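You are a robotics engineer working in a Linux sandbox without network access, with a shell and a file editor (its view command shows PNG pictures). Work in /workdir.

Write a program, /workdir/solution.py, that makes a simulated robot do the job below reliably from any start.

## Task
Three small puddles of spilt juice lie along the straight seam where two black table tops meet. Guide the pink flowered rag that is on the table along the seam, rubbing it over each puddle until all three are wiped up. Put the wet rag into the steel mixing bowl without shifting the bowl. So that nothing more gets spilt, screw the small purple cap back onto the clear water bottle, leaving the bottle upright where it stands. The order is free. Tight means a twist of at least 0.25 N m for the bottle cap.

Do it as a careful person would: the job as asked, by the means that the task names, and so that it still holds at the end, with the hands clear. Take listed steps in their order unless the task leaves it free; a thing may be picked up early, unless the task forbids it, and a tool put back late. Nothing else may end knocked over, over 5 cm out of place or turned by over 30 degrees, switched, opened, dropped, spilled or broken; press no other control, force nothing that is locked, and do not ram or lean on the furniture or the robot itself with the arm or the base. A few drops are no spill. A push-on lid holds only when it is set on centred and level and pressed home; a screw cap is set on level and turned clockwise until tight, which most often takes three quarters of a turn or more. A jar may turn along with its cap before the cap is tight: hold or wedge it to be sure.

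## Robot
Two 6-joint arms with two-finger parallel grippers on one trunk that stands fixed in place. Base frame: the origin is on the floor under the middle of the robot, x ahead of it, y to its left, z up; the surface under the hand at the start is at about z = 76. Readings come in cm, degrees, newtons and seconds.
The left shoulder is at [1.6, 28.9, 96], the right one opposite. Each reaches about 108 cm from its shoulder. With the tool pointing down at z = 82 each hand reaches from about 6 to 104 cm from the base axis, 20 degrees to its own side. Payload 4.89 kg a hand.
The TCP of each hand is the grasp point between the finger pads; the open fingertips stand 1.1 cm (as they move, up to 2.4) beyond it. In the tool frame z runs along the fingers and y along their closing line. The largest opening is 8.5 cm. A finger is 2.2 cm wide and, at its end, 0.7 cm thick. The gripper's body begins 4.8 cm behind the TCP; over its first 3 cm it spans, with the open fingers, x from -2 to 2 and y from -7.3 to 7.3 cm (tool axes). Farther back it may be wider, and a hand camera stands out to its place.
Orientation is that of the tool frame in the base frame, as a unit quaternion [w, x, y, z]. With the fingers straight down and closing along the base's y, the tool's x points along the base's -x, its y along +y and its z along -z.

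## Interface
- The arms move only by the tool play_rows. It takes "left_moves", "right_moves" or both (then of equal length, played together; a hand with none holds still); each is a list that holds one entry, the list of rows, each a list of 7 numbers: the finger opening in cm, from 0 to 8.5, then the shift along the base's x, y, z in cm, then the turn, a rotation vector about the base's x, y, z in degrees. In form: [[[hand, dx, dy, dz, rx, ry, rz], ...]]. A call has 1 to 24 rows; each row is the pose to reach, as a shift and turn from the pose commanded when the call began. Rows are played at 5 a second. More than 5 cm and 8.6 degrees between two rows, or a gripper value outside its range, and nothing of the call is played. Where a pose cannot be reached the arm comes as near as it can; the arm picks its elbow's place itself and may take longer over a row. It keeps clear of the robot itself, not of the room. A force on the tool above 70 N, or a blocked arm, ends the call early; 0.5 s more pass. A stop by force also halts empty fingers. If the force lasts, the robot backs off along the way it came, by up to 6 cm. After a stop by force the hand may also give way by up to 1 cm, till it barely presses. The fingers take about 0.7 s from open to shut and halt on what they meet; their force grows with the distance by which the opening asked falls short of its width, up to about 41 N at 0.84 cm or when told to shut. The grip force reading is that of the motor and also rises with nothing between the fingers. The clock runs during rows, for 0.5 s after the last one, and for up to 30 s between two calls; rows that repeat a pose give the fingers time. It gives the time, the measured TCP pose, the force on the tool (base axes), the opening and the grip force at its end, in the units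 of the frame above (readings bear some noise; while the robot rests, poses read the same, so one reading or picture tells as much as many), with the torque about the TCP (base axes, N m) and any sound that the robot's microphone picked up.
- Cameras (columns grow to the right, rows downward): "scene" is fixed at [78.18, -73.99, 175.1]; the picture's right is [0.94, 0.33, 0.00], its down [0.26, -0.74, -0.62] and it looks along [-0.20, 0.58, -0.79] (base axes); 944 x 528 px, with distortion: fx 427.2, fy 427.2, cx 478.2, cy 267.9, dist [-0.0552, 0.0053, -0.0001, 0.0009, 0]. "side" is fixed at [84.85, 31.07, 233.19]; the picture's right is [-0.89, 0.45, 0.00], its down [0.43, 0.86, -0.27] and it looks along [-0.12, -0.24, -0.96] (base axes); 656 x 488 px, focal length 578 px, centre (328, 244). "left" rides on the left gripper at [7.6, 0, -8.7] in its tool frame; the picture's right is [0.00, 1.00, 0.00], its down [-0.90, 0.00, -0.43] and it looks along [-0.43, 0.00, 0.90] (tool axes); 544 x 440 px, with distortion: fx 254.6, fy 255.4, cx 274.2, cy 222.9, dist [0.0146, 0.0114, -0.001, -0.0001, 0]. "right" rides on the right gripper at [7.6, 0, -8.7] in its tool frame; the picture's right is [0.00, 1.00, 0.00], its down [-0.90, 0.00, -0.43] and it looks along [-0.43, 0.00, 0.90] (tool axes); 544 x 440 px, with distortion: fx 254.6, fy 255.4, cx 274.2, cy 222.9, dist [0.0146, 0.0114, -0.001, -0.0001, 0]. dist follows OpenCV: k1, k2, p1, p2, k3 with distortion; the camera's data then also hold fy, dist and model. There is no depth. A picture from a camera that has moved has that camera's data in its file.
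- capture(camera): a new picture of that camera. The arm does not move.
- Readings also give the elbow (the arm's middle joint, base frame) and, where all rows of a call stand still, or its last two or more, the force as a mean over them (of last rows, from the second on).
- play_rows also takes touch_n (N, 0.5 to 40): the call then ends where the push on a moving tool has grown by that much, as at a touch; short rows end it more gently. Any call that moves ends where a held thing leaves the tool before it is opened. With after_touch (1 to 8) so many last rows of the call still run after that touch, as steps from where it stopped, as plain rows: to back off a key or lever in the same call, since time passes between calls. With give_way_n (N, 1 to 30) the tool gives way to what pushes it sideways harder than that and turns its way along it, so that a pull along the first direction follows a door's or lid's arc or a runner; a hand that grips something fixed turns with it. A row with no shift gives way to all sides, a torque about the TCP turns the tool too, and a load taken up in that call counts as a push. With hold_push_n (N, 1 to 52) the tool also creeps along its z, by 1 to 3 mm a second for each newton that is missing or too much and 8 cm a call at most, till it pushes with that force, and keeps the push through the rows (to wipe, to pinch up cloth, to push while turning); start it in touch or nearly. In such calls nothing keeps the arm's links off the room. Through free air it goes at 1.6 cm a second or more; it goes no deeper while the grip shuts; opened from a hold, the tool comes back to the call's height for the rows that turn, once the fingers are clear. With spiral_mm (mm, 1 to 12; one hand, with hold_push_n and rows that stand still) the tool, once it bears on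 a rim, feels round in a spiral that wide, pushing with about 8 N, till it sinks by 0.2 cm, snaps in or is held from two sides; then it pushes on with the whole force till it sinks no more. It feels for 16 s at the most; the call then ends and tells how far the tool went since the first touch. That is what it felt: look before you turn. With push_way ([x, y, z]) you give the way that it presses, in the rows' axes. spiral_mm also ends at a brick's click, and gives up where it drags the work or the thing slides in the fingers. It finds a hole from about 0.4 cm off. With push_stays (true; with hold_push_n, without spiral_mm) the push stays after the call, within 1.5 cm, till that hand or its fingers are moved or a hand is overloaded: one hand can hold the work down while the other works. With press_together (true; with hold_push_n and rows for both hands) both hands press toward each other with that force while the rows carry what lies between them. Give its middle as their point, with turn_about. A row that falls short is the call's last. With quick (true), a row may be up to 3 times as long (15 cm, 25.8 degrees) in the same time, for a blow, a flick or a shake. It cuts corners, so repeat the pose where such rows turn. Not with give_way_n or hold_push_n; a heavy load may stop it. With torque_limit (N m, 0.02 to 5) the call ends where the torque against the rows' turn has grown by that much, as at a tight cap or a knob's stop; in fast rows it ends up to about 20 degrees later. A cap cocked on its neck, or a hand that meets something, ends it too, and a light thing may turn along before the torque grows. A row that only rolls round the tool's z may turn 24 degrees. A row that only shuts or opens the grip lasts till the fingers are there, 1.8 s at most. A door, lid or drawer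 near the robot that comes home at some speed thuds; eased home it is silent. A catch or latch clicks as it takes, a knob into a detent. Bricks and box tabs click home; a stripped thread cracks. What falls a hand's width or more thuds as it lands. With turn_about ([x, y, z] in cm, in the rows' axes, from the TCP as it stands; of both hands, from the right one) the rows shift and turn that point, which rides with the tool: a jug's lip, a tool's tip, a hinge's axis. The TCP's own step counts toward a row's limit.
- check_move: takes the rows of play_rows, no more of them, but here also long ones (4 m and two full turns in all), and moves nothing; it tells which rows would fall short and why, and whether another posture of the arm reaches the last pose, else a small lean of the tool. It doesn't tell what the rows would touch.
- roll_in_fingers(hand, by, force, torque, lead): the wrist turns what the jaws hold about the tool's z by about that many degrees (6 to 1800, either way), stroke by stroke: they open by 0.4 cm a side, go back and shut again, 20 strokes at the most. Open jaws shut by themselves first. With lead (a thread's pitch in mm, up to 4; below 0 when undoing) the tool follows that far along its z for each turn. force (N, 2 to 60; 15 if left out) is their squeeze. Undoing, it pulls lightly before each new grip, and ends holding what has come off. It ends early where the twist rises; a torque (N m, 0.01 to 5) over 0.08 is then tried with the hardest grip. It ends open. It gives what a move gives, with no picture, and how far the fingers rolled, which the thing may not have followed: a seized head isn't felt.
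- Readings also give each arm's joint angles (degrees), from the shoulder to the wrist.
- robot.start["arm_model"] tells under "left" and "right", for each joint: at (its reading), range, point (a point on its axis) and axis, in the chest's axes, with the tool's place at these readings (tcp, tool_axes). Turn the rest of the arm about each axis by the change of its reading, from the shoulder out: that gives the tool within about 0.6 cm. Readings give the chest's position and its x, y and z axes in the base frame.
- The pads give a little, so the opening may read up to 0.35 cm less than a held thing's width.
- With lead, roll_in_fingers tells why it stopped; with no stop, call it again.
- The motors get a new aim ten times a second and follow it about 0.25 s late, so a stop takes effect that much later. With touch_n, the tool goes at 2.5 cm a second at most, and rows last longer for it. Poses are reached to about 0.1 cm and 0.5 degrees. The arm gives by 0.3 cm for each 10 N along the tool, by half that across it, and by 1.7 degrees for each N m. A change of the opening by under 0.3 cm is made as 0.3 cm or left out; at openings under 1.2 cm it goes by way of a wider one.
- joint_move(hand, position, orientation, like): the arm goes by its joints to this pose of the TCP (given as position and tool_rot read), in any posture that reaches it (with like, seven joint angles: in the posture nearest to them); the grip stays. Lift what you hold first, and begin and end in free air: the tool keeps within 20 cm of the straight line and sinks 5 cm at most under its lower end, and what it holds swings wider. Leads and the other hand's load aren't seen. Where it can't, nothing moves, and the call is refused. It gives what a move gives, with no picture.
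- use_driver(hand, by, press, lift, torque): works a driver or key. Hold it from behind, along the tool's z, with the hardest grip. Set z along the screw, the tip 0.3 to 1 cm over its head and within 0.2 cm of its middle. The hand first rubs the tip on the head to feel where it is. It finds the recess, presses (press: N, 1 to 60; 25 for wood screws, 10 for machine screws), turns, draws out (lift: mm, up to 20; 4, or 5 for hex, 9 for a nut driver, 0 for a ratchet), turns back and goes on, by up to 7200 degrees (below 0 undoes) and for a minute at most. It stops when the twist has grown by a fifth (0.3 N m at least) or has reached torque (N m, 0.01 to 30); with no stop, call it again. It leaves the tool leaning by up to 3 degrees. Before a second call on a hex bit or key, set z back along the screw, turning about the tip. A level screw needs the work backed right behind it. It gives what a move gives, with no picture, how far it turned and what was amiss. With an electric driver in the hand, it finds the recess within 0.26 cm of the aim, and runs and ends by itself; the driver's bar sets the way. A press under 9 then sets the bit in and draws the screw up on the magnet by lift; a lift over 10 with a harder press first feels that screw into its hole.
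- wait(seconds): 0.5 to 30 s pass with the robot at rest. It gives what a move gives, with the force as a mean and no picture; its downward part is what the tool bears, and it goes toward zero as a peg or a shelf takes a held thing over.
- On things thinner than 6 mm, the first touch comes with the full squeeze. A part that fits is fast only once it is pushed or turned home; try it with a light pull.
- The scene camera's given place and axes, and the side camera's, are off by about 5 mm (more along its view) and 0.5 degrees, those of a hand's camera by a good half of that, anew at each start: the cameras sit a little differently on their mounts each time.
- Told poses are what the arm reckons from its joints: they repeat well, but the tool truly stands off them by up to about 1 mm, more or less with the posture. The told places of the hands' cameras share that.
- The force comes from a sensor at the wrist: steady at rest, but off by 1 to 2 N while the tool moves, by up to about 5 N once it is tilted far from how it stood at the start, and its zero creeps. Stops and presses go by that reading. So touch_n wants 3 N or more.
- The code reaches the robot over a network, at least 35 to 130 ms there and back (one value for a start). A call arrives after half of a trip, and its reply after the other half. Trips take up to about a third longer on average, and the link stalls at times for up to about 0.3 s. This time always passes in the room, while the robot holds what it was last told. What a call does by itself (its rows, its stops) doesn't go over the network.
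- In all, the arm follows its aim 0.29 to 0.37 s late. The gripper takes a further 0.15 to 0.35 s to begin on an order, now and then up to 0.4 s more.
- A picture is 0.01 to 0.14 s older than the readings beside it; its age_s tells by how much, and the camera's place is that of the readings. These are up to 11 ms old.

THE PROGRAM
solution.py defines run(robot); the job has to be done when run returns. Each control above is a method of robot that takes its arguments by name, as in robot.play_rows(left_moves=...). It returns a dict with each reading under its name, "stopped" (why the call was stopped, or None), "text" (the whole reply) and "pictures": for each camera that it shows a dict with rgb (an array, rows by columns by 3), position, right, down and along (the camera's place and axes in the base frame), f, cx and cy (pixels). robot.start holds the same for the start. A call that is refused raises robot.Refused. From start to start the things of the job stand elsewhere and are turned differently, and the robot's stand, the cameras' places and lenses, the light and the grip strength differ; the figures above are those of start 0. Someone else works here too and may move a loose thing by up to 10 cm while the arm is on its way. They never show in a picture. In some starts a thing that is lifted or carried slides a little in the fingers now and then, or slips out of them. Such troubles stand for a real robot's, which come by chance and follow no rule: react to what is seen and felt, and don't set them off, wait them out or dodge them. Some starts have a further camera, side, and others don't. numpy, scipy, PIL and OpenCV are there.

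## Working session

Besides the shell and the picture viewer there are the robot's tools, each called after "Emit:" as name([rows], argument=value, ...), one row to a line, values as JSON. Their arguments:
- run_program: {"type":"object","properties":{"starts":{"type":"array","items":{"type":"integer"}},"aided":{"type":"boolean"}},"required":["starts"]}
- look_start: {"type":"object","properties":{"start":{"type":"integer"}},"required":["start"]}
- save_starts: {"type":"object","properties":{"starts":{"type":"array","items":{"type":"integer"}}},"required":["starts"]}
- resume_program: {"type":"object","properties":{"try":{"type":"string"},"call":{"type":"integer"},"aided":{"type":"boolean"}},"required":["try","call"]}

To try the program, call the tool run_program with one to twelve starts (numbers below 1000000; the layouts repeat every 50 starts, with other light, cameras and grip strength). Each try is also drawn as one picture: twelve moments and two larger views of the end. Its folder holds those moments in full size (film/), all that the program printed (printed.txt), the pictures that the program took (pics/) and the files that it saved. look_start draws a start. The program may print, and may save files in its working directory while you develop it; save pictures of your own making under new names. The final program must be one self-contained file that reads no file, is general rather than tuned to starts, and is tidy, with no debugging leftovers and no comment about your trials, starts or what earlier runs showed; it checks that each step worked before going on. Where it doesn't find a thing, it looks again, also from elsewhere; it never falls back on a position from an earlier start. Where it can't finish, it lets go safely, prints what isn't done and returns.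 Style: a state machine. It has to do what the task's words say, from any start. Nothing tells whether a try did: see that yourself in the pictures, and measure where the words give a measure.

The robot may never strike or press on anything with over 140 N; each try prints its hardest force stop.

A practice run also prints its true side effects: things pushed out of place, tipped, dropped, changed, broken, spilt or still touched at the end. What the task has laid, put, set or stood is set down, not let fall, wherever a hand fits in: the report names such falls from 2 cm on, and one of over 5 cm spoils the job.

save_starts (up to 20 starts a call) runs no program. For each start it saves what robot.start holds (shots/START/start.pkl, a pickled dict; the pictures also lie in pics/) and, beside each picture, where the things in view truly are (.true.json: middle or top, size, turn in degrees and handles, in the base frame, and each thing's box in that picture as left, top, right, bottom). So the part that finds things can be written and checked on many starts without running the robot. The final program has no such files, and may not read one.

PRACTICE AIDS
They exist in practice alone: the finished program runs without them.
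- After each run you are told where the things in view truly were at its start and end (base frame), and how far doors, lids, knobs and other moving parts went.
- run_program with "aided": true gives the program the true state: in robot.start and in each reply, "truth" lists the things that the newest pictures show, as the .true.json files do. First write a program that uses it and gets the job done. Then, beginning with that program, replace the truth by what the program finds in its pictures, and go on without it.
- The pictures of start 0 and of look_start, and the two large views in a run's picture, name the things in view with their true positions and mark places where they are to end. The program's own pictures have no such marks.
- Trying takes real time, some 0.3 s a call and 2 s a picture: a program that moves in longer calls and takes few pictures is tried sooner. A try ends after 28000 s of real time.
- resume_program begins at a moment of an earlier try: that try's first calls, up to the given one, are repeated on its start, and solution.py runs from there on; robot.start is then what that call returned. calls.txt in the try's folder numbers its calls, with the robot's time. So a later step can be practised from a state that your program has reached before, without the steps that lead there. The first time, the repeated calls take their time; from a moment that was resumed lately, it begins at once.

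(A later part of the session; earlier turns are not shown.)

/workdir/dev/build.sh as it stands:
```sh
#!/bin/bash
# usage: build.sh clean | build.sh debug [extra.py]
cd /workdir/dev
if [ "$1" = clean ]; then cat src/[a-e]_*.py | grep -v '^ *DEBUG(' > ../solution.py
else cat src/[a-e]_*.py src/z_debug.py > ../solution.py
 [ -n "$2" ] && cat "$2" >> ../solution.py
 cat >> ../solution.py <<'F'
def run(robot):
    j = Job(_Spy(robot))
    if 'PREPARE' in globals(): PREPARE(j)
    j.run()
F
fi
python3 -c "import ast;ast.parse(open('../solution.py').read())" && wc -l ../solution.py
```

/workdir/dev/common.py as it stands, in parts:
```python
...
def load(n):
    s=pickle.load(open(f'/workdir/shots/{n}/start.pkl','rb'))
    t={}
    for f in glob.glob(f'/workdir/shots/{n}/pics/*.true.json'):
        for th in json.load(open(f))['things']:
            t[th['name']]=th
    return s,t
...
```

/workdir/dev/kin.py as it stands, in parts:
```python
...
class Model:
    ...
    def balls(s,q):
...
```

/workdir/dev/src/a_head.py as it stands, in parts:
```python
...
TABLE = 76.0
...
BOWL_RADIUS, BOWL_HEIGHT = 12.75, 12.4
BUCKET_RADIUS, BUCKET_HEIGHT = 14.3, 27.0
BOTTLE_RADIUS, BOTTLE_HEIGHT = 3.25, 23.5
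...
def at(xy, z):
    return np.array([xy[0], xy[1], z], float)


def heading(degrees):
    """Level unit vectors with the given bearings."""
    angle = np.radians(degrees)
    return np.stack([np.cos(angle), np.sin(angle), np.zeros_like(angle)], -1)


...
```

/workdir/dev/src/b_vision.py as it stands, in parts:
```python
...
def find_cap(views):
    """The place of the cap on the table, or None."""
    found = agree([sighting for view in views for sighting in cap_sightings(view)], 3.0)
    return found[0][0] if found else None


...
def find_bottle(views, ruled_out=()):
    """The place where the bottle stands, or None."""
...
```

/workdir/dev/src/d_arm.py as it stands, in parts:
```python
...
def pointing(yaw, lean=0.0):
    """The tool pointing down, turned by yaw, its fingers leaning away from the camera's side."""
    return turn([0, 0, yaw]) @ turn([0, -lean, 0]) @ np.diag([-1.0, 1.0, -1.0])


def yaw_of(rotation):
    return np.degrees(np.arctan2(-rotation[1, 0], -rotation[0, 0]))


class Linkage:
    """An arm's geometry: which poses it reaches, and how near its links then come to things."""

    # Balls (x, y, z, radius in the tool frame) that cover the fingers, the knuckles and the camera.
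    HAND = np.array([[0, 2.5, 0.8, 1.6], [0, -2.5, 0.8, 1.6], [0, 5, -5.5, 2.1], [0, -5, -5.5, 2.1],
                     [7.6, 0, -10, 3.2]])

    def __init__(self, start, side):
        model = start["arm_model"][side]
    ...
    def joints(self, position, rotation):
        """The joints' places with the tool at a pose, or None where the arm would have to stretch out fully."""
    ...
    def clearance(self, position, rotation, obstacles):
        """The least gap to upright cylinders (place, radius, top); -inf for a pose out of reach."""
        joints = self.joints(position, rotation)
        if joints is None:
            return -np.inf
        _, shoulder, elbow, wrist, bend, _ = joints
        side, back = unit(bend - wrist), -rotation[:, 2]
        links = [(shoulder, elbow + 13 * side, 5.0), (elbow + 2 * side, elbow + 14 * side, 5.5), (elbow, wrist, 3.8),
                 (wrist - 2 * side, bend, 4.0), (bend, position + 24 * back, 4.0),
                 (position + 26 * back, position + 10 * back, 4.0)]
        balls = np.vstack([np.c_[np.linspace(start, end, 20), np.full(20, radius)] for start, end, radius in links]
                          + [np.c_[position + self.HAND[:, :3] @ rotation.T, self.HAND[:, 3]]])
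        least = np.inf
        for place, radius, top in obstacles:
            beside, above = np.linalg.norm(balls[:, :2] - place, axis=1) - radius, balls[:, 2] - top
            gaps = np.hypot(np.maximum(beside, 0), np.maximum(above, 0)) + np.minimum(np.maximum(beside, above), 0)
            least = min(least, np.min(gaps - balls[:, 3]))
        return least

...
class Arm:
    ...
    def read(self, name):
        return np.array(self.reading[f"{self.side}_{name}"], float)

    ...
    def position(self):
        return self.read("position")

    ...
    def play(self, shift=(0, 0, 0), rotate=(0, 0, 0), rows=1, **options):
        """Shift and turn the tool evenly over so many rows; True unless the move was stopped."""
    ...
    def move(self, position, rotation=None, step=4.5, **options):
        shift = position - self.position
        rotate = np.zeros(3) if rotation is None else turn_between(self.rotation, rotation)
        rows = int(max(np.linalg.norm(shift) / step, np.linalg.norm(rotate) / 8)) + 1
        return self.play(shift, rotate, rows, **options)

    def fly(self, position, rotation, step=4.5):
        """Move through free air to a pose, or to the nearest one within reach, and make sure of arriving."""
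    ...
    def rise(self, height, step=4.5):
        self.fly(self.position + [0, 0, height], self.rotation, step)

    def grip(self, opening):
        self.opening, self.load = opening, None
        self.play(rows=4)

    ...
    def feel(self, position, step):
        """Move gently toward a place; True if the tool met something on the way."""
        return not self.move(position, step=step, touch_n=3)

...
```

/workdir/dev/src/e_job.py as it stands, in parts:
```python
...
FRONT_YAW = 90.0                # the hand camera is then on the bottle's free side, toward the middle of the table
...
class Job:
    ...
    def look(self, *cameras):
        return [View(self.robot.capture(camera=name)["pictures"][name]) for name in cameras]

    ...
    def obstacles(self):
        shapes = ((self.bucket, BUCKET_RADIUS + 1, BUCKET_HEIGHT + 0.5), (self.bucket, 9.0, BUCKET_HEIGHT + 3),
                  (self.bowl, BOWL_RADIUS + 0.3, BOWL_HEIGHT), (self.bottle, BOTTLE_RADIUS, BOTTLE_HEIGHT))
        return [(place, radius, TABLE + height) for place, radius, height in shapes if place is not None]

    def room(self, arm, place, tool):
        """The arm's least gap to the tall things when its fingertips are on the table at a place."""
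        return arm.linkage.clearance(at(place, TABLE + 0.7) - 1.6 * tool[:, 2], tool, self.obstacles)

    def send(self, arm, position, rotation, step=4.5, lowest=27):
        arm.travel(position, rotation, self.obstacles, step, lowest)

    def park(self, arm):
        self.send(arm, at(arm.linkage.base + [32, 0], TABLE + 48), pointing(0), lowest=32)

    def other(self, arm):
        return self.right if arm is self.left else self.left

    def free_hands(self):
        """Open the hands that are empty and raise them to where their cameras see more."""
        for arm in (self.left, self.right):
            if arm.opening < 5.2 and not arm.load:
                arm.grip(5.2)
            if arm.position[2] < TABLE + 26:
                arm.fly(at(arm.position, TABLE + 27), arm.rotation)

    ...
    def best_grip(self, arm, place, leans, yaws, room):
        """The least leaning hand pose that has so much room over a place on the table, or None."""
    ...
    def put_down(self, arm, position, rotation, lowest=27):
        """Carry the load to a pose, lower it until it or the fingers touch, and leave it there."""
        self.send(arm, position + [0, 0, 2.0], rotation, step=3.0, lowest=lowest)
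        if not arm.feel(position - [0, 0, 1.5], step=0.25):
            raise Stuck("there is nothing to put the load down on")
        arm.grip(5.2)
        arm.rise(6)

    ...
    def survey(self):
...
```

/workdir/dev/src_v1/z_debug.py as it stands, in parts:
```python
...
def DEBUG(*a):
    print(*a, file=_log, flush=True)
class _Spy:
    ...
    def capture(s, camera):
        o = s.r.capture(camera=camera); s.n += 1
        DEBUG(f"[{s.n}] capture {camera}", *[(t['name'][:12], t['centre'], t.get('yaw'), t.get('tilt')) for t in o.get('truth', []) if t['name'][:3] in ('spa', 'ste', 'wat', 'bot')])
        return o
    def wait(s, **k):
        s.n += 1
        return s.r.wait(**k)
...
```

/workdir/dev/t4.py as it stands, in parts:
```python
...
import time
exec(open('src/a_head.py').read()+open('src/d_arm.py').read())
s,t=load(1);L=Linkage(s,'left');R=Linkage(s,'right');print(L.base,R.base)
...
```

```bash
cd /workdir/dev; cat > x_e6.py <<'P'
def _cap(self):
    for again in (0,1):
        for cam in ('scene','left','right','side'):
            try: o=self.robot.r.capture(camera=cam)
            except Exception: continue
            for t in o.get('truth',[]):
                if t['name']=='bottle cap': return t
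        if not again: self.park(self.left); self.park(self.right)
def _run(self):
    self.survey(); self.find_bottle()
    rng=np.random.default_rng(int(self.bowl[0]*1000))
    t=_cap(self)
    for k in range(10):
        c=np.array(t['centre'])
        for arm in (self.left,self.right):
            tool=self.best_grip(arm,c[:2],(0,10,20),range(-90,166,15),1.0)
            if tool is not None: break
        else: DEBUG('NOGRIP'); return
        self.park(self.other(arm)); arm.opening=5.2
        self.send(arm,at(c,TABLE+8),tool)
        o=self.robot.r.capture(camera=arm.side)
        DEBUG('CLOSE',t['centre'],t.get('yaw'),t.get('tilt'))
        aim=at(c,c[2]-.3)-1.6*tool[:,2]
        arm.move(aim+[0,0,3],tool); arm.feel(aim-[0,0,1.5],.4); arm.play((0,0,.4)); arm.grip(0)
        DEBUG('WIDTH',arm.width,t.get('tilt'))
        if arm.width<1: arm.grip(5.2); arm.rise(20); t=_cap(self); continue
        kind=rng.choice(['rise','across','neck'],p=[.35,.35,.3]) if arm is self.left else 'rise'
        a=np.array([self.bowl[0]+22,self.bowl[1]+14]) if False else np.array([self.bucket[0]+8,self.bucket[1]-30])
        if kind=='rise': goal=at(a+rng.normal(size=2)*2,TABLE+rng.uniform(6,30))
        elif kind=='across': goal=at(a+(self.bottle-a)*rng.uniform(.2,.85),TABLE+31)
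        else: goal=at(self.bottle+rng.normal(size=2)*.4,TABLE+26.9)
        self.send(arm,goal,pointing(90 if kind!='rise' else 45))
        arm.opening=3.8
        arm.play(rows=3); self.robot.r.wait(seconds=4)
        arm.grip(5.2)
        if kind=='neck': self.robot.r.capture(camera='left')
        t=_cap(self)
        DEBUG('DROP',kind,goal.round(1),'->',None if t is None else (t['centre'],t.get('tilt'),'dist',np.linalg.norm(goal[:2]-t['centre'][:2]).round(1),'bowl',np.linalg.norm(self.bowl-t['centre'][:2]).round(1),'bottle',(t['centre'][:2]-self.bottle).round(1)))
        if t is None or t['centre'][2]<70: return
        if t['centre'][2]>90:
            arm.fly(at(t['centre'],t['centre'][2]+4),pointing(90)); arm.feel(at(t['centre'],t['centre'][2]+1.6),.3); arm.grip(0)
            DEBUG('WIDTH neck',arm.width); arm.rise(2)
            self.put_down(arm,at(a,TABLE+3),pointing(45)); self.park(arm); t=_cap(self)
            if t is None: return
        if arm.position[2]<TABLE+25: arm.rise(TABLE+27-arm.position[2])
Job.run=_run
P
./build.sh debug x_e6.py
```

```text
1305 ../solution.py
```

Emit:
run_program(starts=[20,21,22,23,24,25,27,28,29,30,32,33], aided=true)

```text
start 20: the program crashed; ended at 15 s after 16 calls; force stops 0; side effects: none; picture: runs/024_start20/film.png
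truly, at the start (base frame, cm): spare flowered rag middle [86.3, -47.1, 76.7], its own corners [[87.7, -32.9, 76.1], [80.5, -47.9, 76.2], [84.2, -60.9, 76.2], [89.5, -45.6, 78.5]], 41% lying open; steel mixing bowl middle [50.8, -17.7, 82.2], turned -92.0 degrees; water bottle middle [82.2, 36.1, 87.8], turned 38.0 degrees; bucket lid middle [50.6, 45.3, 103.8], turned 90.0 degrees; bottle cap middle [52.0, 17.0, 76.7], turned 90.0 degrees
truly, at the end (base frame, cm): spare flowered rag middle [86.3, -47.1, 76.7], its own corners [[87.7, -32.9, 76.1], [80.5, -47.9, 76.2], [84.2, -60.9, 76.2], [89.5, -45.6, 78.5]], 41% lying open; steel mixing bowl middle [50.8, -17.7, 82.2], turned -92.0 degrees; water bottle middle [82.2, 36.1, 87.8], turned 38.0 degrees; bucket lid middle [50.6, 45.3, 103.8], turned 90.0 degrees; red bucket middle [50.6, 45.3, 88.8], turned 90.0 degrees
truly, parts that move: carton lid turns from 0 (shut) to 115 (open) degrees: -0 at the start, -0 to -0 on the way, -0 at the end
Traceback (most recent call last):
  File "solution.py", line 1305, in run
    j.run()
    ~~~~~^^
  File "solution.py", line 1269, in _run
    c=np.array(t['centre'])
               ~^^^^^^^^^^
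TypeError: 'NoneType' object is not subscriptable

start 21: the program crashed; ended at 14 s after 16 calls; force stops 0; side effects: none; picture: runs/024_start21/film.png
truly, at the start (base frame, cm): spare flowered rag middle [96.3, -42.1, 76.7], its own corners [[97.7, -27.9, 76.1], [90.5, -42.9, 76.2], [94.2, -55.9, 76.2], [99.5, -40.6, 78.5]], 41% lying open; steel mixing bowl middle [56.6, -2.1, 82.2], turned -164.0 degrees; water bottle middle [92.2, 41.1, 87.8], turned 38.0 degrees; bucket lid middle [60.6, 50.3, 103.8], turned 90.0 degrees; bottle cap middle [62.0, 22.0, 76.7], turned 90.0 degrees; red bucket middle [60.6, 50.3, 88.8], turned 90.0 degrees
truly, at the end (base frame, cm): spare flowered rag middle [96.3, -42.1, 76.7], its own corners [[97.7, -27.9, 76.1], [90.5, -42.9, 76.2], [94.2, -55.9, 76.2], [99.5, -40.6, 78.5]], 41% lying open; steel mixing bowl middle [56.6, -2.1, 82.2], turned -164.0 degrees; water bottle middle [92.2, 41.1, 87.8], turned 38.0 degrees; bucket lid middle [60.6, 50.3, 103.8], turned 90.0 degrees; red bucket middle [60.6, 50.3, 88.8], turned 90.0 degrees
truly, parts that move: carton lid turns from 0 (shut) to 115 (open) degrees: -0 at the start, -0 to -0 on the way, -0 at the end
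Traceback (most recent call last):
  File "solution.py", line 1305, in run
    j.run()
    ~~~~~^^
  File "solution.py", line 1269, in _run
    c=np.array(t['centre'])
               ~^^^^^^^^^^
TypeError: 'NoneType' object is not subscriptable

start 22: the program crashed; ended at 12 s after 16 calls; force stops 0; side effects: none; picture: runs/024_start22/film.png
truly, at the start (base frame, cm): spare flowered rag middle [91.3, -37.1, 76.7], its own corners [[92.7, -22.9, 76.1], [85.5, -37.9, 76.2], [89.2, -50.9, 76.2], [94.5, -35.6, 78.5]], 41% lying open; steel mixing bowl middle [69.0, -6.4, 82.2], turned -77.0 degrees; water bottle middle [87.2, 46.1, 87.8], turned 38.0 degrees; bucket lid middle [55.6, 55.3, 103.8], turned 90.0 degrees; bottle cap middle [57.0, 27.0, 76.7], turned 90.0 degrees
truly, at the end (base frame, cm): spare flowered rag middle [91.3, -37.1, 76.7], its own corners [[92.7, -22.9, 76.1], [85.5, -37.9, 76.2], [89.2, -50.9, 76.2], [94.5, -35.6, 78.5]], 41% lying open; steel mixing bowl middle [69.0, -6.4, 82.2], turned -77.0 degrees; water bottle middle [87.2, 46.1, 87.8], turned 38.0 degrees; bucket lid middle [55.6, 55.3, 103.8], turned 90.0 degrees; red bucket middle [55.6, 55.3, 88.8], turned 90.0 degrees
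truly, parts that move: carton lid turns from 0 (shut) to 115 (open) degrees: -0 at the start, -0 to -0 on the way, -0 at the end
Traceback (most recent call last):
  File "solution.py", line 1305, in run
    j.run()
    ~~~~~^^
  File "solution.py", line 1269, in _run
    c=np.array(t['centre'])
               ~^^^^^^^^^^
TypeError: 'NoneType' object is not subscriptable

start 23: the program crashed; ended at 12 s after 16 calls; force stops 0; side effects: none; picture: runs/024_start23/film.png
truly, at the start (base frame, cm): spare flowered rag middle [86.3, -42.1, 76.7], its own corners [[87.7, -27.9, 76.1], [80.5, -42.9, 76.2], [84.2, -55.9, 76.2], [89.5, -40.6, 78.5]], 41% lying open; steel mixing bowl middle [57.3, -11.3, 82.2], turned 13.0 degrees; water bottle middle [82.2, 41.1, 87.8], turned 38.0 degrees; bucket lid middle [50.6, 50.3, 103.8], turned 90.0 degrees; bottle cap middle [52.0, 22.0, 76.7], turned 90.0 degrees; red bucket middle [50.6, 50.3, 88.8], turned 90.0 degrees
truly, at the end (base frame, cm): spare flowered rag middle [86.3, -42.1, 76.7], its own corners [[87.7, -27.9, 76.1], [80.5, -42.9, 76.2], [84.2, -55.9, 76.2], [89.5, -40.6, 78.5]], 41% lying open; steel mixing bowl middle [57.3, -11.3, 82.2], turned 13.0 degrees; water bottle middle [82.2, 41.1, 87.8], turned 38.0 degrees; bucket lid middle [50.6, 50.3, 103.8], turned 90.0 degrees; red bucket middle [50.6, 50.3, 88.8], turned 90.0 degrees
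truly, parts that move: carton lid turns from 0 (shut) to 115 (open) degrees: -0 at the start, -0 to -0 on the way, -0 at the end
Traceback (most recent call last):
  File "solution.py", line 1305, in run
    j.run()
    ~~~~~^^
  File "solution.py", line 1269, in _run
    c=np.array(t['centre'])
               ~^^^^^^^^^^
TypeError: 'NoneType' object is not subscriptable

start 24: the program crashed; ended at 13 s after 16 calls; force stops 0; side effects: none; picture: runs/024_start24/film.png
truly, at the start (base frame, cm): spare flowered rag middle [91.3, -47.1, 76.7], its own corners [[92.7, -32.9, 76.1], [85.5, -47.9, 76.2], [89.2, -60.9, 76.2], [94.5, -45.6, 78.5]], 41% lying open; steel mixing bowl middle [58.6, -11.6, 82.2], turned 180.0 degrees; water bottle middle [87.2, 36.1, 87.8], turned 38.0 degrees; bucket lid middle [55.6, 45.3, 103.8], turned 90.0 degrees; bottle cap middle [57.0, 17.0, 76.7], turned 90.0 degrees; birthday candle pack middle [76.7, 15.8, 76.9], turned 90.0 degrees; red bucket middle [55.6, 45.3, 88.8], turned 90.0 degrees
truly, at the end (base frame, cm): spare flowered rag middle [91.3, -47.1, 76.7], its own corners [[92.7, -32.9, 76.1], [85.5, -47.9, 76.2], [89.2, -60.9, 76.2], [94.5, -45.6, 78.5]], 41% lying open; steel mixing bowl middle [58.6, -11.6, 82.2], turned 180.0 degrees; water bottle middle [87.2, 36.1, 87.8], turned 38.0 degrees; bucket lid middle [55.6, 45.3, 103.8], turned 90.0 degrees; red bucket middle [55.6, 45.3, 88.8], turned 90.0 degrees
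truly, parts that move: carton lid turns from 0 (shut) to 115 (open) degrees: -0 at the start, -0 to -0 on the way, -0 at the end
Traceback (most recent call last):
  File "solution.py", line 1305, in run
    j.run()
    ~~~~~^^
  File "solution.py", line 1269, in _run
    c=np.array(t['centre'])
               ~^^^^^^^^^^
TypeError: 'NoneType' object is not subscriptable

start 25: the program crashed; ended at 14 s after 16 calls; force stops 0; side effects: none; picture: runs/024_start25/film.png
truly, at the start (base frame, cm): spare flowered rag middle [96.3, -47.1, 76.7], its own corners [[97.7, -32.9, 76.1], [90.5, -47.9, 76.2], [94.2, -60.9, 76.2], [99.5, -45.6, 78.5]], 41% lying open; steel mixing bowl middle [56.5, -15.0, 82.2], turned 179.0 degrees; water bottle middle [92.2, 36.1, 87.8], turned 38.0 degrees; bucket lid middle [60.6, 45.3, 103.8], turned 90.0 degrees; bottle cap middle [62.0, 17.0, 76.7], turned 90.0 degrees; red bucket middle [60.6, 45.3, 88.8], turned 90.0 degrees
truly, at the end (base frame, cm): spare flowered rag middle [96.3, -47.1, 76.7], its own corners [[97.7, -32.9, 76.1], [90.5, -47.9, 76.2], [94.2, -60.9, 76.2], [99.5, -45.6, 78.5]], 41% lying open; steel mixing bowl middle [56.5, -15.0, 82.2], turned 179.0 degrees; water bottle middle [92.2, 36.1, 87.8], turned 38.0 degrees; bucket lid middle [60.6, 45.3, 103.8], turned 90.0 degrees; red bucket middle [60.6, 45.3, 88.8], turned 90.0 degrees
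truly, parts that move: carton lid turns from 0 (shut) to 115 (open) degrees: -0 at the start, -0 to -0 on the way, -0 at the end
Traceback (most recent call last):
  File "solution.py", line 1305, in run
    j.run()
    ~~~~~^^
  File "solution.py", line 1269, in _run
    c=np.array(t['centre'])
               ~^^^^^^^^^^
TypeError: 'NoneType' object is not subscriptable

start 27: the program crashed; ended at 15 s after 16 calls; force stops 0; side effects: none; picture: runs/024_start27/film.png
truly, at the start (base frame, cm): spare flowered rag middle [91.3, -37.1, 76.7], its own corners [[92.7, -22.9, 76.1], [85.5, -37.9, 76.2], [89.2, -50.9, 76.2], [94.5, -35.6, 78.5]], 41% lying open; steel mixing bowl middle [64.0, -9.9, 82.2], turned 90.0 degrees; water bottle middle [87.2, 46.1, 87.8], turned 38.0 degrees
truly, at the end (base frame, cm): spare flowered rag middle [91.3, -37.1, 76.7], its own corners [[92.7, -22.9, 76.1], [85.5, -37.9, 76.2], [89.2, -50.9, 76.2], [94.5, -35.6, 78.5]], 41% lying open; steel mixing bowl middle [64.0, -9.9, 82.2], turned 90.0 degrees; water bottle middle [87.2, 46.1, 87.8], turned 38.0 degrees; bucket lid middle [55.6, 55.3, 103.8], turned 90.0 degrees; red bucket middle [55.6, 55.3, 88.8], turned 90.0 degrees
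truly, parts that move: carton lid turns from 0 (shut) to 115 (open) degrees: -0 at the start, -0 to -0 on the way, -0 at the end; glaze pail handle turns from 0 (shut) to 236 (open) degrees: -0 at the start, -0 to -0 on the way, -0 at the end
Traceback (most recent call last):
  File "solution.py", line 1305, in run
    j.run()
    ~~~~~^^
  File "solution.py", line 1269, in _run
    c=np.array(t['centre'])
               ~^^^^^^^^^^
TypeError: 'NoneType' object is not subscriptable

start 28: the program crashed; ended at 13 s after 16 calls; force stops 0; side effects: none; picture: runs/024_start28/film.png
truly, at the start (base frame, cm): spare flowered rag middle [96.3, -42.1, 76.7], its own corners [[97.7, -27.9, 76.1], [90.5, -42.9, 76.2], [94.2, -55.9, 76.2], [99.5, -40.6, 78.5]], 41% lying open; steel mixing bowl middle [59.2, -1.2, 82.2], turned 164.0 degrees; water bottle middle [92.2, 41.1, 87.8], turned 38.0 degrees; bucket lid middle [60.6, 50.3, 103.8], turned 90.0 degrees; bottle cap middle [62.0, 22.0, 76.7], turned 90.0 degrees
truly, at the end (base frame, cm): spare flowered rag middle [96.3, -42.1, 76.7], its own corners [[97.7, -27.9, 76.1], [90.5, -42.9, 76.2], [94.2, -55.9, 76.2], [99.5, -40.6, 78.5]], 41% lying open; steel mixing bowl middle [59.2, -1.2, 82.2], turned 164.0 degrees; water bottle middle [92.2, 41.1, 87.8], turned 38.0 degrees; bucket lid middle [60.6, 50.3, 103.8], turned 90.0 degrees; red bucket middle [60.6, 50.3, 88.8], turned 90.0 degrees
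truly, parts that move: carton lid turns from 0 (shut) to 115 (open) degrees: -0 at the start, -0 to -0 on the way, -0 at the end
Traceback (most recent call last):
  File "solution.py", line 1305, in run
    j.run()
    ~~~~~^^
  File "solution.py", line 1269, in _run
    c=np.array(t['centre'])
               ~^^^^^^^^^^
TypeError: 'NoneType' object is not subscriptable

start 29: the program crashed; ended at 15 s after 16 calls; force stops 0; side effects: none; picture: runs/024_start29/film.png
truly, at the start (base frame, cm): spare flowered rag middle [91.3, -37.1, 76.7], its own corners [[92.7, -22.9, 76.1], [85.5, -37.9, 76.2], [89.2, -50.9, 76.2], [94.5, -35.6, 78.5]], 41% lying open; steel mixing bowl middle [63.7, 2.4, 82.2], turned -10.0 degrees; water bottle middle [87.2, 46.1, 87.8], turned 38.0 degrees; bottle cap middle [57.0, 27.0, 76.7], turned 90.0 degrees; bucket lid middle [55.6, 55.3, 103.8], turned 90.0 degrees; birthday candle pack middle [76.7, 25.8, 76.9], turned 90.0 degrees
truly, at the end (base frame, cm): spare flowered rag middle [91.3, -37.1, 76.7], its own corners [[92.7, -22.9, 76.1], [85.5, -37.9, 76.2], [89.2, -50.9, 76.2], [94.5, -35.6, 78.5]], 41% lying open; steel mixing bowl middle [63.7, 2.4, 82.2], turned -10.0 degrees; water bottle middle [87.2, 46.1, 87.8], turned 38.0 degrees; bucket lid middle [55.6, 55.3, 103.8], turned 90.0 degrees; red bucket middle [55.6, 55.3, 88.8], turned 90.0 degrees
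truly, parts that move: carton lid turns from 0 (shut) to 115 (open) degrees: -0 at the start, -0 to -0 on the way, -0 at the end; glaze pail handle turns from 0 (shut) to 236 (open) degrees: -0 at the start, -0 to -0 on the way, -0 at the end
Traceback (most recent call last):
  File "solution.py", line 1305, in run
    j.run()
    ~~~~~^^
  File "solution.py", line 1269, in _run
    c=np.array(t['centre'])
               ~^^^^^^^^^^
TypeError: 'NoneType' object is not subscriptable

start 30: the program crashed; ended at 13 s after 16 calls; force stops 0; side effects: none; picture: runs/024_start30/film.png
truly, at the start (base frame, cm): spare flowered rag middle [96.3, -42.1, 76.7], its own corners [[97.7, -27.9, 76.1], [90.5, -42.9, 76.2], [94.2, -55.9, 76.2], [99.5, -40.6, 78.5]], 41% lying open; steel mixing bowl middle [64.9, -9.7, 82.2], turned 99.0 degrees; water bottle middle [92.2, 41.1, 87.8], turned 38.0 degrees; bucket lid middle [60.6, 50.3, 103.8], turned 90.0 degrees; bottle cap middle [62.0, 22.0, 76.7], turned 90.0 degrees; red bucket middle [60.6, 50.3, 88.8], turned 90.0 degrees
truly, at the end (base frame, cm): spare flowered rag middle [96.3, -42.1, 76.7], its own corners [[97.7, -27.9, 76.1], [90.5, -42.9, 76.2], [94.2, -55.9, 76.2], [99.5, -40.6, 78.5]], 41% lying open; steel mixing bowl middle [64.9, -9.7, 82.2], turned 99.0 degrees; water bottle middle [92.2, 41.1, 87.8], turned 38.0 degrees; bucket lid middle [60.6, 50.3, 103.8], turned 90.0 degrees; red bucket middle [60.6, 50.3, 88.8], turned 90.0 degrees
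truly, parts that move: carton lid turns from 0 (shut) to 115 (open) degrees: -0 at the start, -0 to -0 on the way, -0 at the end
Traceback (most recent call last):
  File "solution.py", line 1305, in run
    j.run()
    ~~~~~^^
  File "solution.py", line 1269, in _run
    c=np.array(t['centre'])
               ~^^^^^^^^^^
TypeError: 'NoneType' object is not subscriptable

start 32: the program crashed; ended at 13 s after 16 calls; force stops 0; side effects: none; picture: runs/024_start32/film.png
truly, at the start (base frame, cm): spare flowered rag middle [91.3, -42.1, 76.7], its own corners [[92.7, -27.9, 76.1], [85.5, -42.9, 76.2], [89.2, -55.9, 76.2], [94.5, -40.6, 78.5]], 41% lying open; steel mixing bowl middle [58.3, -7.4, 82.2], turned 150.0 degrees; water bottle middle [87.2, 41.1, 87.8], turned 38.0 degrees; bucket lid middle [55.6, 50.3, 103.8], turned 90.0 degrees; bottle cap middle [57.0, 22.0, 76.7], turned 90.0 degrees
truly, at the end (base frame, cm): spare flowered rag middle [91.3, -42.1, 76.7], its own corners [[92.7, -27.9, 76.1], [85.5, -42.9, 76.2], [89.2, -55.9, 76.2], [94.5, -40.6, 78.5]], 41% lying open; steel mixing bowl middle [58.3, -7.4, 82.2], turned 150.0 degrees; water bottle middle [87.2, 41.1, 87.8], turned 38.0 degrees; bucket lid middle [55.6, 50.3, 103.8], turned 90.0 degrees; red bucket middle [55.6, 50.3, 88.8], turned 90.0 degrees
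truly, parts that move: carton lid turns from 0 (shut) to 115 (open) degrees: -0 at the start, -0 to -0 on the way, -0 at the end
Traceback (most recent call last):
  File "solution.py", line 1305, in run
    j.run()
    ~~~~~^^
  File "solution.py", line 1269, in _run
    c=np.array(t['centre'])
               ~^^^^^^^^^^
TypeError: 'NoneType' object is not subscriptable

start 33: the program crashed; ended at 13 s after 16 calls; force stops 0; side effects: none; picture: runs/024_start33/film.png
truly, at the start (base frame, cm): spare flowered rag middle [86.3, -42.1, 76.7], its own corners [[87.7, -27.9, 76.1], [80.5, -42.9, 76.2], [84.2, -55.9, 76.2], [89.5, -40.6, 78.5]], 41% lying open; steel mixing bowl middle [49.4, -2.8, 82.2], turned -10.0 degrees; water bottle middle [82.2, 41.1, 87.8], turned 38.0 degrees; bucket lid middle [50.6, 50.3, 103.8], turned 90.0 degrees
truly, at the end (base frame, cm): spare flowered rag middle [86.3, -42.1, 76.7], its own corners [[87.7, -27.9, 76.1], [80.5, -42.9, 76.2], [84.2, -55.9, 76.2], [89.5, -40.6, 78.5]], 41% lying open; steel mixing bowl middle [49.4, -2.8, 82.2], turned -10.0 degrees; water bottle middle [82.2, 41.1, 87.8], turned 38.0 degrees; bucket lid middle [50.6, 50.3, 103.8], turned 90.0 degrees; red bucket middle [50.6, 50.3, 88.8], turned 90.0 degrees
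truly, parts that move: carton lid turns from 0 (shut) to 115 (open) degrees: -0 at the start, -0 to -0 on the way, -0 at the end
Traceback (most recent call last):
  File "solution.py", line 1305, in run
    j.run()
    ~~~~~^^
  File "solution.py", line 1269, in _run
    c=np.array(t['centre'])
               ~^^^^^^^^^^
TypeError: 'NoneType' object is not subscriptable
```

```bash
cd /workdir/dev; python3 - <<'P'
s=open('x_e6.py').read()
i=s.index('def _cap'); j=s.index('def _run')
s=s[:i]+'''def _truth(self,cam):
    o=self.robot.r.capture(camera=cam)
    for t in o.get('truth',[]):
        if t['name']=='bottle cap': return t
def _cap(self):
    t=_truth(self,'left') or _truth(self,'right')
    if t: return t
    self.park(self.left); self.park(self.right)
    c=find_cap(self.look('left','right',*self.fixed))
    for p,arm in ([] if c is None else [(c,self.left if c[1]>-5 else self.right)])+[(self.bottle-[0,10],self.left),(self.bottle-[20,20],self.left),(self.bowl,self.left),(self.bottle-[0,35],self.left)]:
        for yaw in (0,90):
            self.send(arm,at(p,TABLE+29),pointing(yaw))
            t=_truth(self,arm.side)
            if t: return t
        self.park(arm)
'''+s[j:]
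s=s.replace("    t=_cap(self)\n    for k in range(10):\n","    t=_cap(self)\n    for k in range(12):\n        if t is None: return\n")
s=s.replace("if t is None or t['centre'][2]<70: return","if t is None or t['centre'][2]<70: return\n        self.free_hands()")
open('x_e6.py','w').write(s)
P
./build.sh debug x_e6.py
```

```text
1314 ../solution.py
```

Emit:
run_program(starts=[20], aided=true)

```text
start 20: the program ran to its end; ended at 161 s after 91 calls; force stops 0; side effects: bottle/cap tipped; bottle/cap was dropped, not set down; picture: runs/025_start20/film.png
truly, at the start (base frame, cm): spare flowered rag middle [86.3, -47.1, 76.7], its own corners [[87.7, -32.9, 76.1], [80.5, -47.9, 76.2], [84.2, -60.9, 76.2], [89.5, -45.6, 78.5]], 41% lying open; steel mixing bowl middle [50.8, -17.7, 82.2], turned -92.0 degrees; water bottle middle [82.2, 36.1, 87.8], turned 38.0 degrees; bucket lid middle [50.6, 45.3, 103.8], turned 90.0 degrees; bottle cap middle [52.0, 17.0, 76.7], turned 90.0 degrees
truly, at the end (base frame, cm): spare flowered rag middle [86.3, -47.1, 76.7], its own corners [[87.7, -32.9, 76.1], [80.5, -47.9, 76.2], [84.2, -60.9, 76.2], [89.5, -45.6, 78.5]], 41% lying open; steel mixing bowl middle [50.8, -17.7, 82.2], turned -92.0 degrees; water bottle middle [82.2, 36.1, 87.8], turned 38.0 degrees; carton lid middle [81.9, 54.6, 103.3], turned to -0.0 degrees (shut 0.0, open 115.0); decorating set carton middle [81.9, 54.8, 98.5], turned 90.0 degrees; berry filling pail lid middle [70.3, 55.2, 93.6], turned 82.0 degrees; glaze pail lid middle [89.2, 54.5, 93.6], turned 32.0 degrees; bottle cap middle [76.1, 33.5, 77.6], turned 28.0 degrees; bucket lid middle [50.6, 45.3, 103.8], turned 90.0 degrees; birthday candle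 pack middle [71.9, 15.3, 76.9], turned 94.0 degrees; berry filling pail middle [70.3, 55.2, 84.6], turned 82.0 degrees; glaze pail middle [89.2, 54.5, 84.6], turned 32.0 degrees; red bucket middle [50.6, 45.3, 88.8], turned 90.0 degrees; torn wrapper middle [77.1, 6.3, 76.0], its own corners [[79.1, 2.7, 76.0], [77.9, 10.4, 76.0], [75.1, 10.0, 76.1], [76.3, 2.3, 76.0]], 100% lying open
truly, parts that move: carton lid turns from 0 (shut) to 115 (open) degrees: -0 at the start, -0 to -0 on the way, -0 at the end
```

```bash
cd /workdir/runs; grep -E '^(DROP|WIDTH|NOGRIP)' 025_*/log.txt | sed 's/np.float64//g'
```

```text
WIDTH 3.08 0
DROP rise [60.  16.9 95.9] -> ([59.9, 16.9, 76.7], 0, 'dist', (0.1), 'bowl', (35.9), 'bottle', array([-22.6, -19.1]))
WIDTH 3.04 0
DROP rise [61.2 13.6 98.3] -> ([60.6, 17.9, 76.9], 173, 'dist', (4.3), 'bowl', (37.0), 'bottle', array([-21.9, -18.1]))
WIDTH 3.08 173
DROP rise [ 58.7  18.4 105. ] -> ([58.4, 18.2, 76.7], 180, 'dist', (0.4), 'bowl', (36.8), 'bottle', array([-24.1, -17.8]))
WIDTH 3.08 180
DROP rise [57.1 12.7 89.2] -> ([55.0, 13.9, 76.7], 180, 'dist', (2.5), 'bowl', (32.0), 'bottle', array([-27.5, -22.1]))
WIDTH 3.12 180
DROP across [ 77.4  31.3 107. ] -> ([76.1, 33.5, 77.6], 90, 'dist', (2.5), 'bowl', (57.2), 'bottle', array([-6.4, -2.5]))
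NOGRIP
```

```bash
cd /workdir/dev; python3 - <<'P'
def sub(path, old, new, count=1):
    s=open(path).read()
    assert s.count(old)>=1,(path,old)
    s=s.replace(old,new,count); open(path,'w').write(s)
A='src/d_arm.py'; J='src/e_job.py'
sub(A,'''        """The least gap to upright cylinders (place, radius, top); -inf for a pose out of reach."""''',
'''        """The least gap to the obstacles, and of the arm to the table; -inf for a pose out of reach."""''')
sub(A,'''        least = np.inf
        for place, radius, top in obstacles:
            beside, above = np.linalg.norm(balls[:, :2] - place, axis=1) - radius, balls[:, 2] - top
''','''        least = joints[2:, 2].min() - 5.5 - TABLE
        for place, radius, height, taper in obstacles:
            above = balls[:, 2] - TABLE - height
            beside = np.linalg.norm(balls[:, :2] - place, axis=1) - radius + taper * (np.minimum(above, 0) / height) ** 2
''')
sub(A,'''class Linkage:''','''# An upright round thing, whose foot is narrower than its top by the taper.
Obstacle = collections.namedtuple("Obstacle", "place radius height taper", defaults=[0.0])


class Linkage:''')
sub(J,'''        shapes = ((self.bucket, BUCKET_RADIUS + 1, BUCKET_HEIGHT + 0.5), (self.bucket, 9.0, BUCKET_HEIGHT + 3),
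                  (self.bowl, BOWL_RADIUS + 0.3, BOWL_HEIGHT), (self.bottle, BOTTLE_RADIUS, BOTTLE_HEIGHT))
        return [(place, radius, TABLE + height) for place, radius, height in shapes if place is not None]
''','''        things = (Obstacle(self.bucket, BUCKET_RADIUS + 1, BUCKET_HEIGHT + 0.5),
                  Obstacle(self.bucket, 9.0, BUCKET_HEIGHT + 3),
                  Obstacle(self.bowl, BOWL_RADIUS + 0.3, BOWL_HEIGHT, taper=4.0),
                  Obstacle(self.bottle, BOTTLE_RADIUS, BOTTLE_HEIGHT))
        return [thing for thing in things if thing.place is not None]
''')
sub(J,'''        return arm.linkage.clearance(at(place, TABLE + 0.7) - 1.6 * tool[:, 2], tool, self.obstacles)
''','''        behind = [] if self.bottle is None else [Obstacle(self.bottle + 34 * heading(FRONT_YAW)[:2], 30.0, 28.0)]
        return arm.linkage.clearance(at(place, TABLE + 0.7) - 1.6 * tool[:, 2], tool, self.obstacles + behind)
''')
s=open('x_e6.py').read()
s=s.replace("(0,10,20),range(-90,166,15),1.0","(0,10,20,30,45),range(-90,166,15),1.0")
s=s.replace("        o=self.robot.r.capture(camera=arm.side)\n        DEBUG('CLOSE',t['centre'],t.get('yaw'),t.get('tilt'))","        self.send(arm,at(c,TABLE+1)-7*tool[:,2],tool); t=_truth(self,arm.side) or t\n        DEBUG('CLOSE',t['centre'],t.get('yaw'),t.get('tilt'),arm.side,arm.position)")
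s=s.replace("        DEBUG('WIDTH',arm.width,t.get('tilt'))","        DEBUG('WIDTH',arm.width,t.get('tilt'),round(yaw_of(tool)),t.get('yaw')); _truth(self,arm.side)")
s=s.replace("self.send(arm,at(c,TABLE+8),tool)","self.send(arm,at(c,TABLE+27),tool)")
open('x_e6.py','w').write(s)
P
python3 - <<'P'
import json,glob
seen=set()
for f in glob.glob('/workdir/runs/023_start4/pics/*.true.json')+glob.glob('/workdir/shots/4/pics/*.true.json'):
    for t in json.load(open(f))['things']:
        if t['name'] not in seen: seen.add(t['name']); print(t['name'],t.get('centre'),t.get('size'),t.get('yaw'))
P
./build.sh debug x_e6.py
```

```text
spare flowered rag [91.3, -42.1, 76.7] None None
steel mixing bowl [70.5, -10.7, 82.2] [26.0, 25.6, 12.5] -95.0
water bottle [87.2, 41.1, 87.8] [6.1, 5.9, 23.5] 38.0
bucket lid [55.6, 50.3, 103.8] [28.6, 28.6, 4.3] 90.0
bottle cap [57.0, 22.0, 76.7] [3.1, 3.0, 1.4] 90.0
1322 ../solution.py
```

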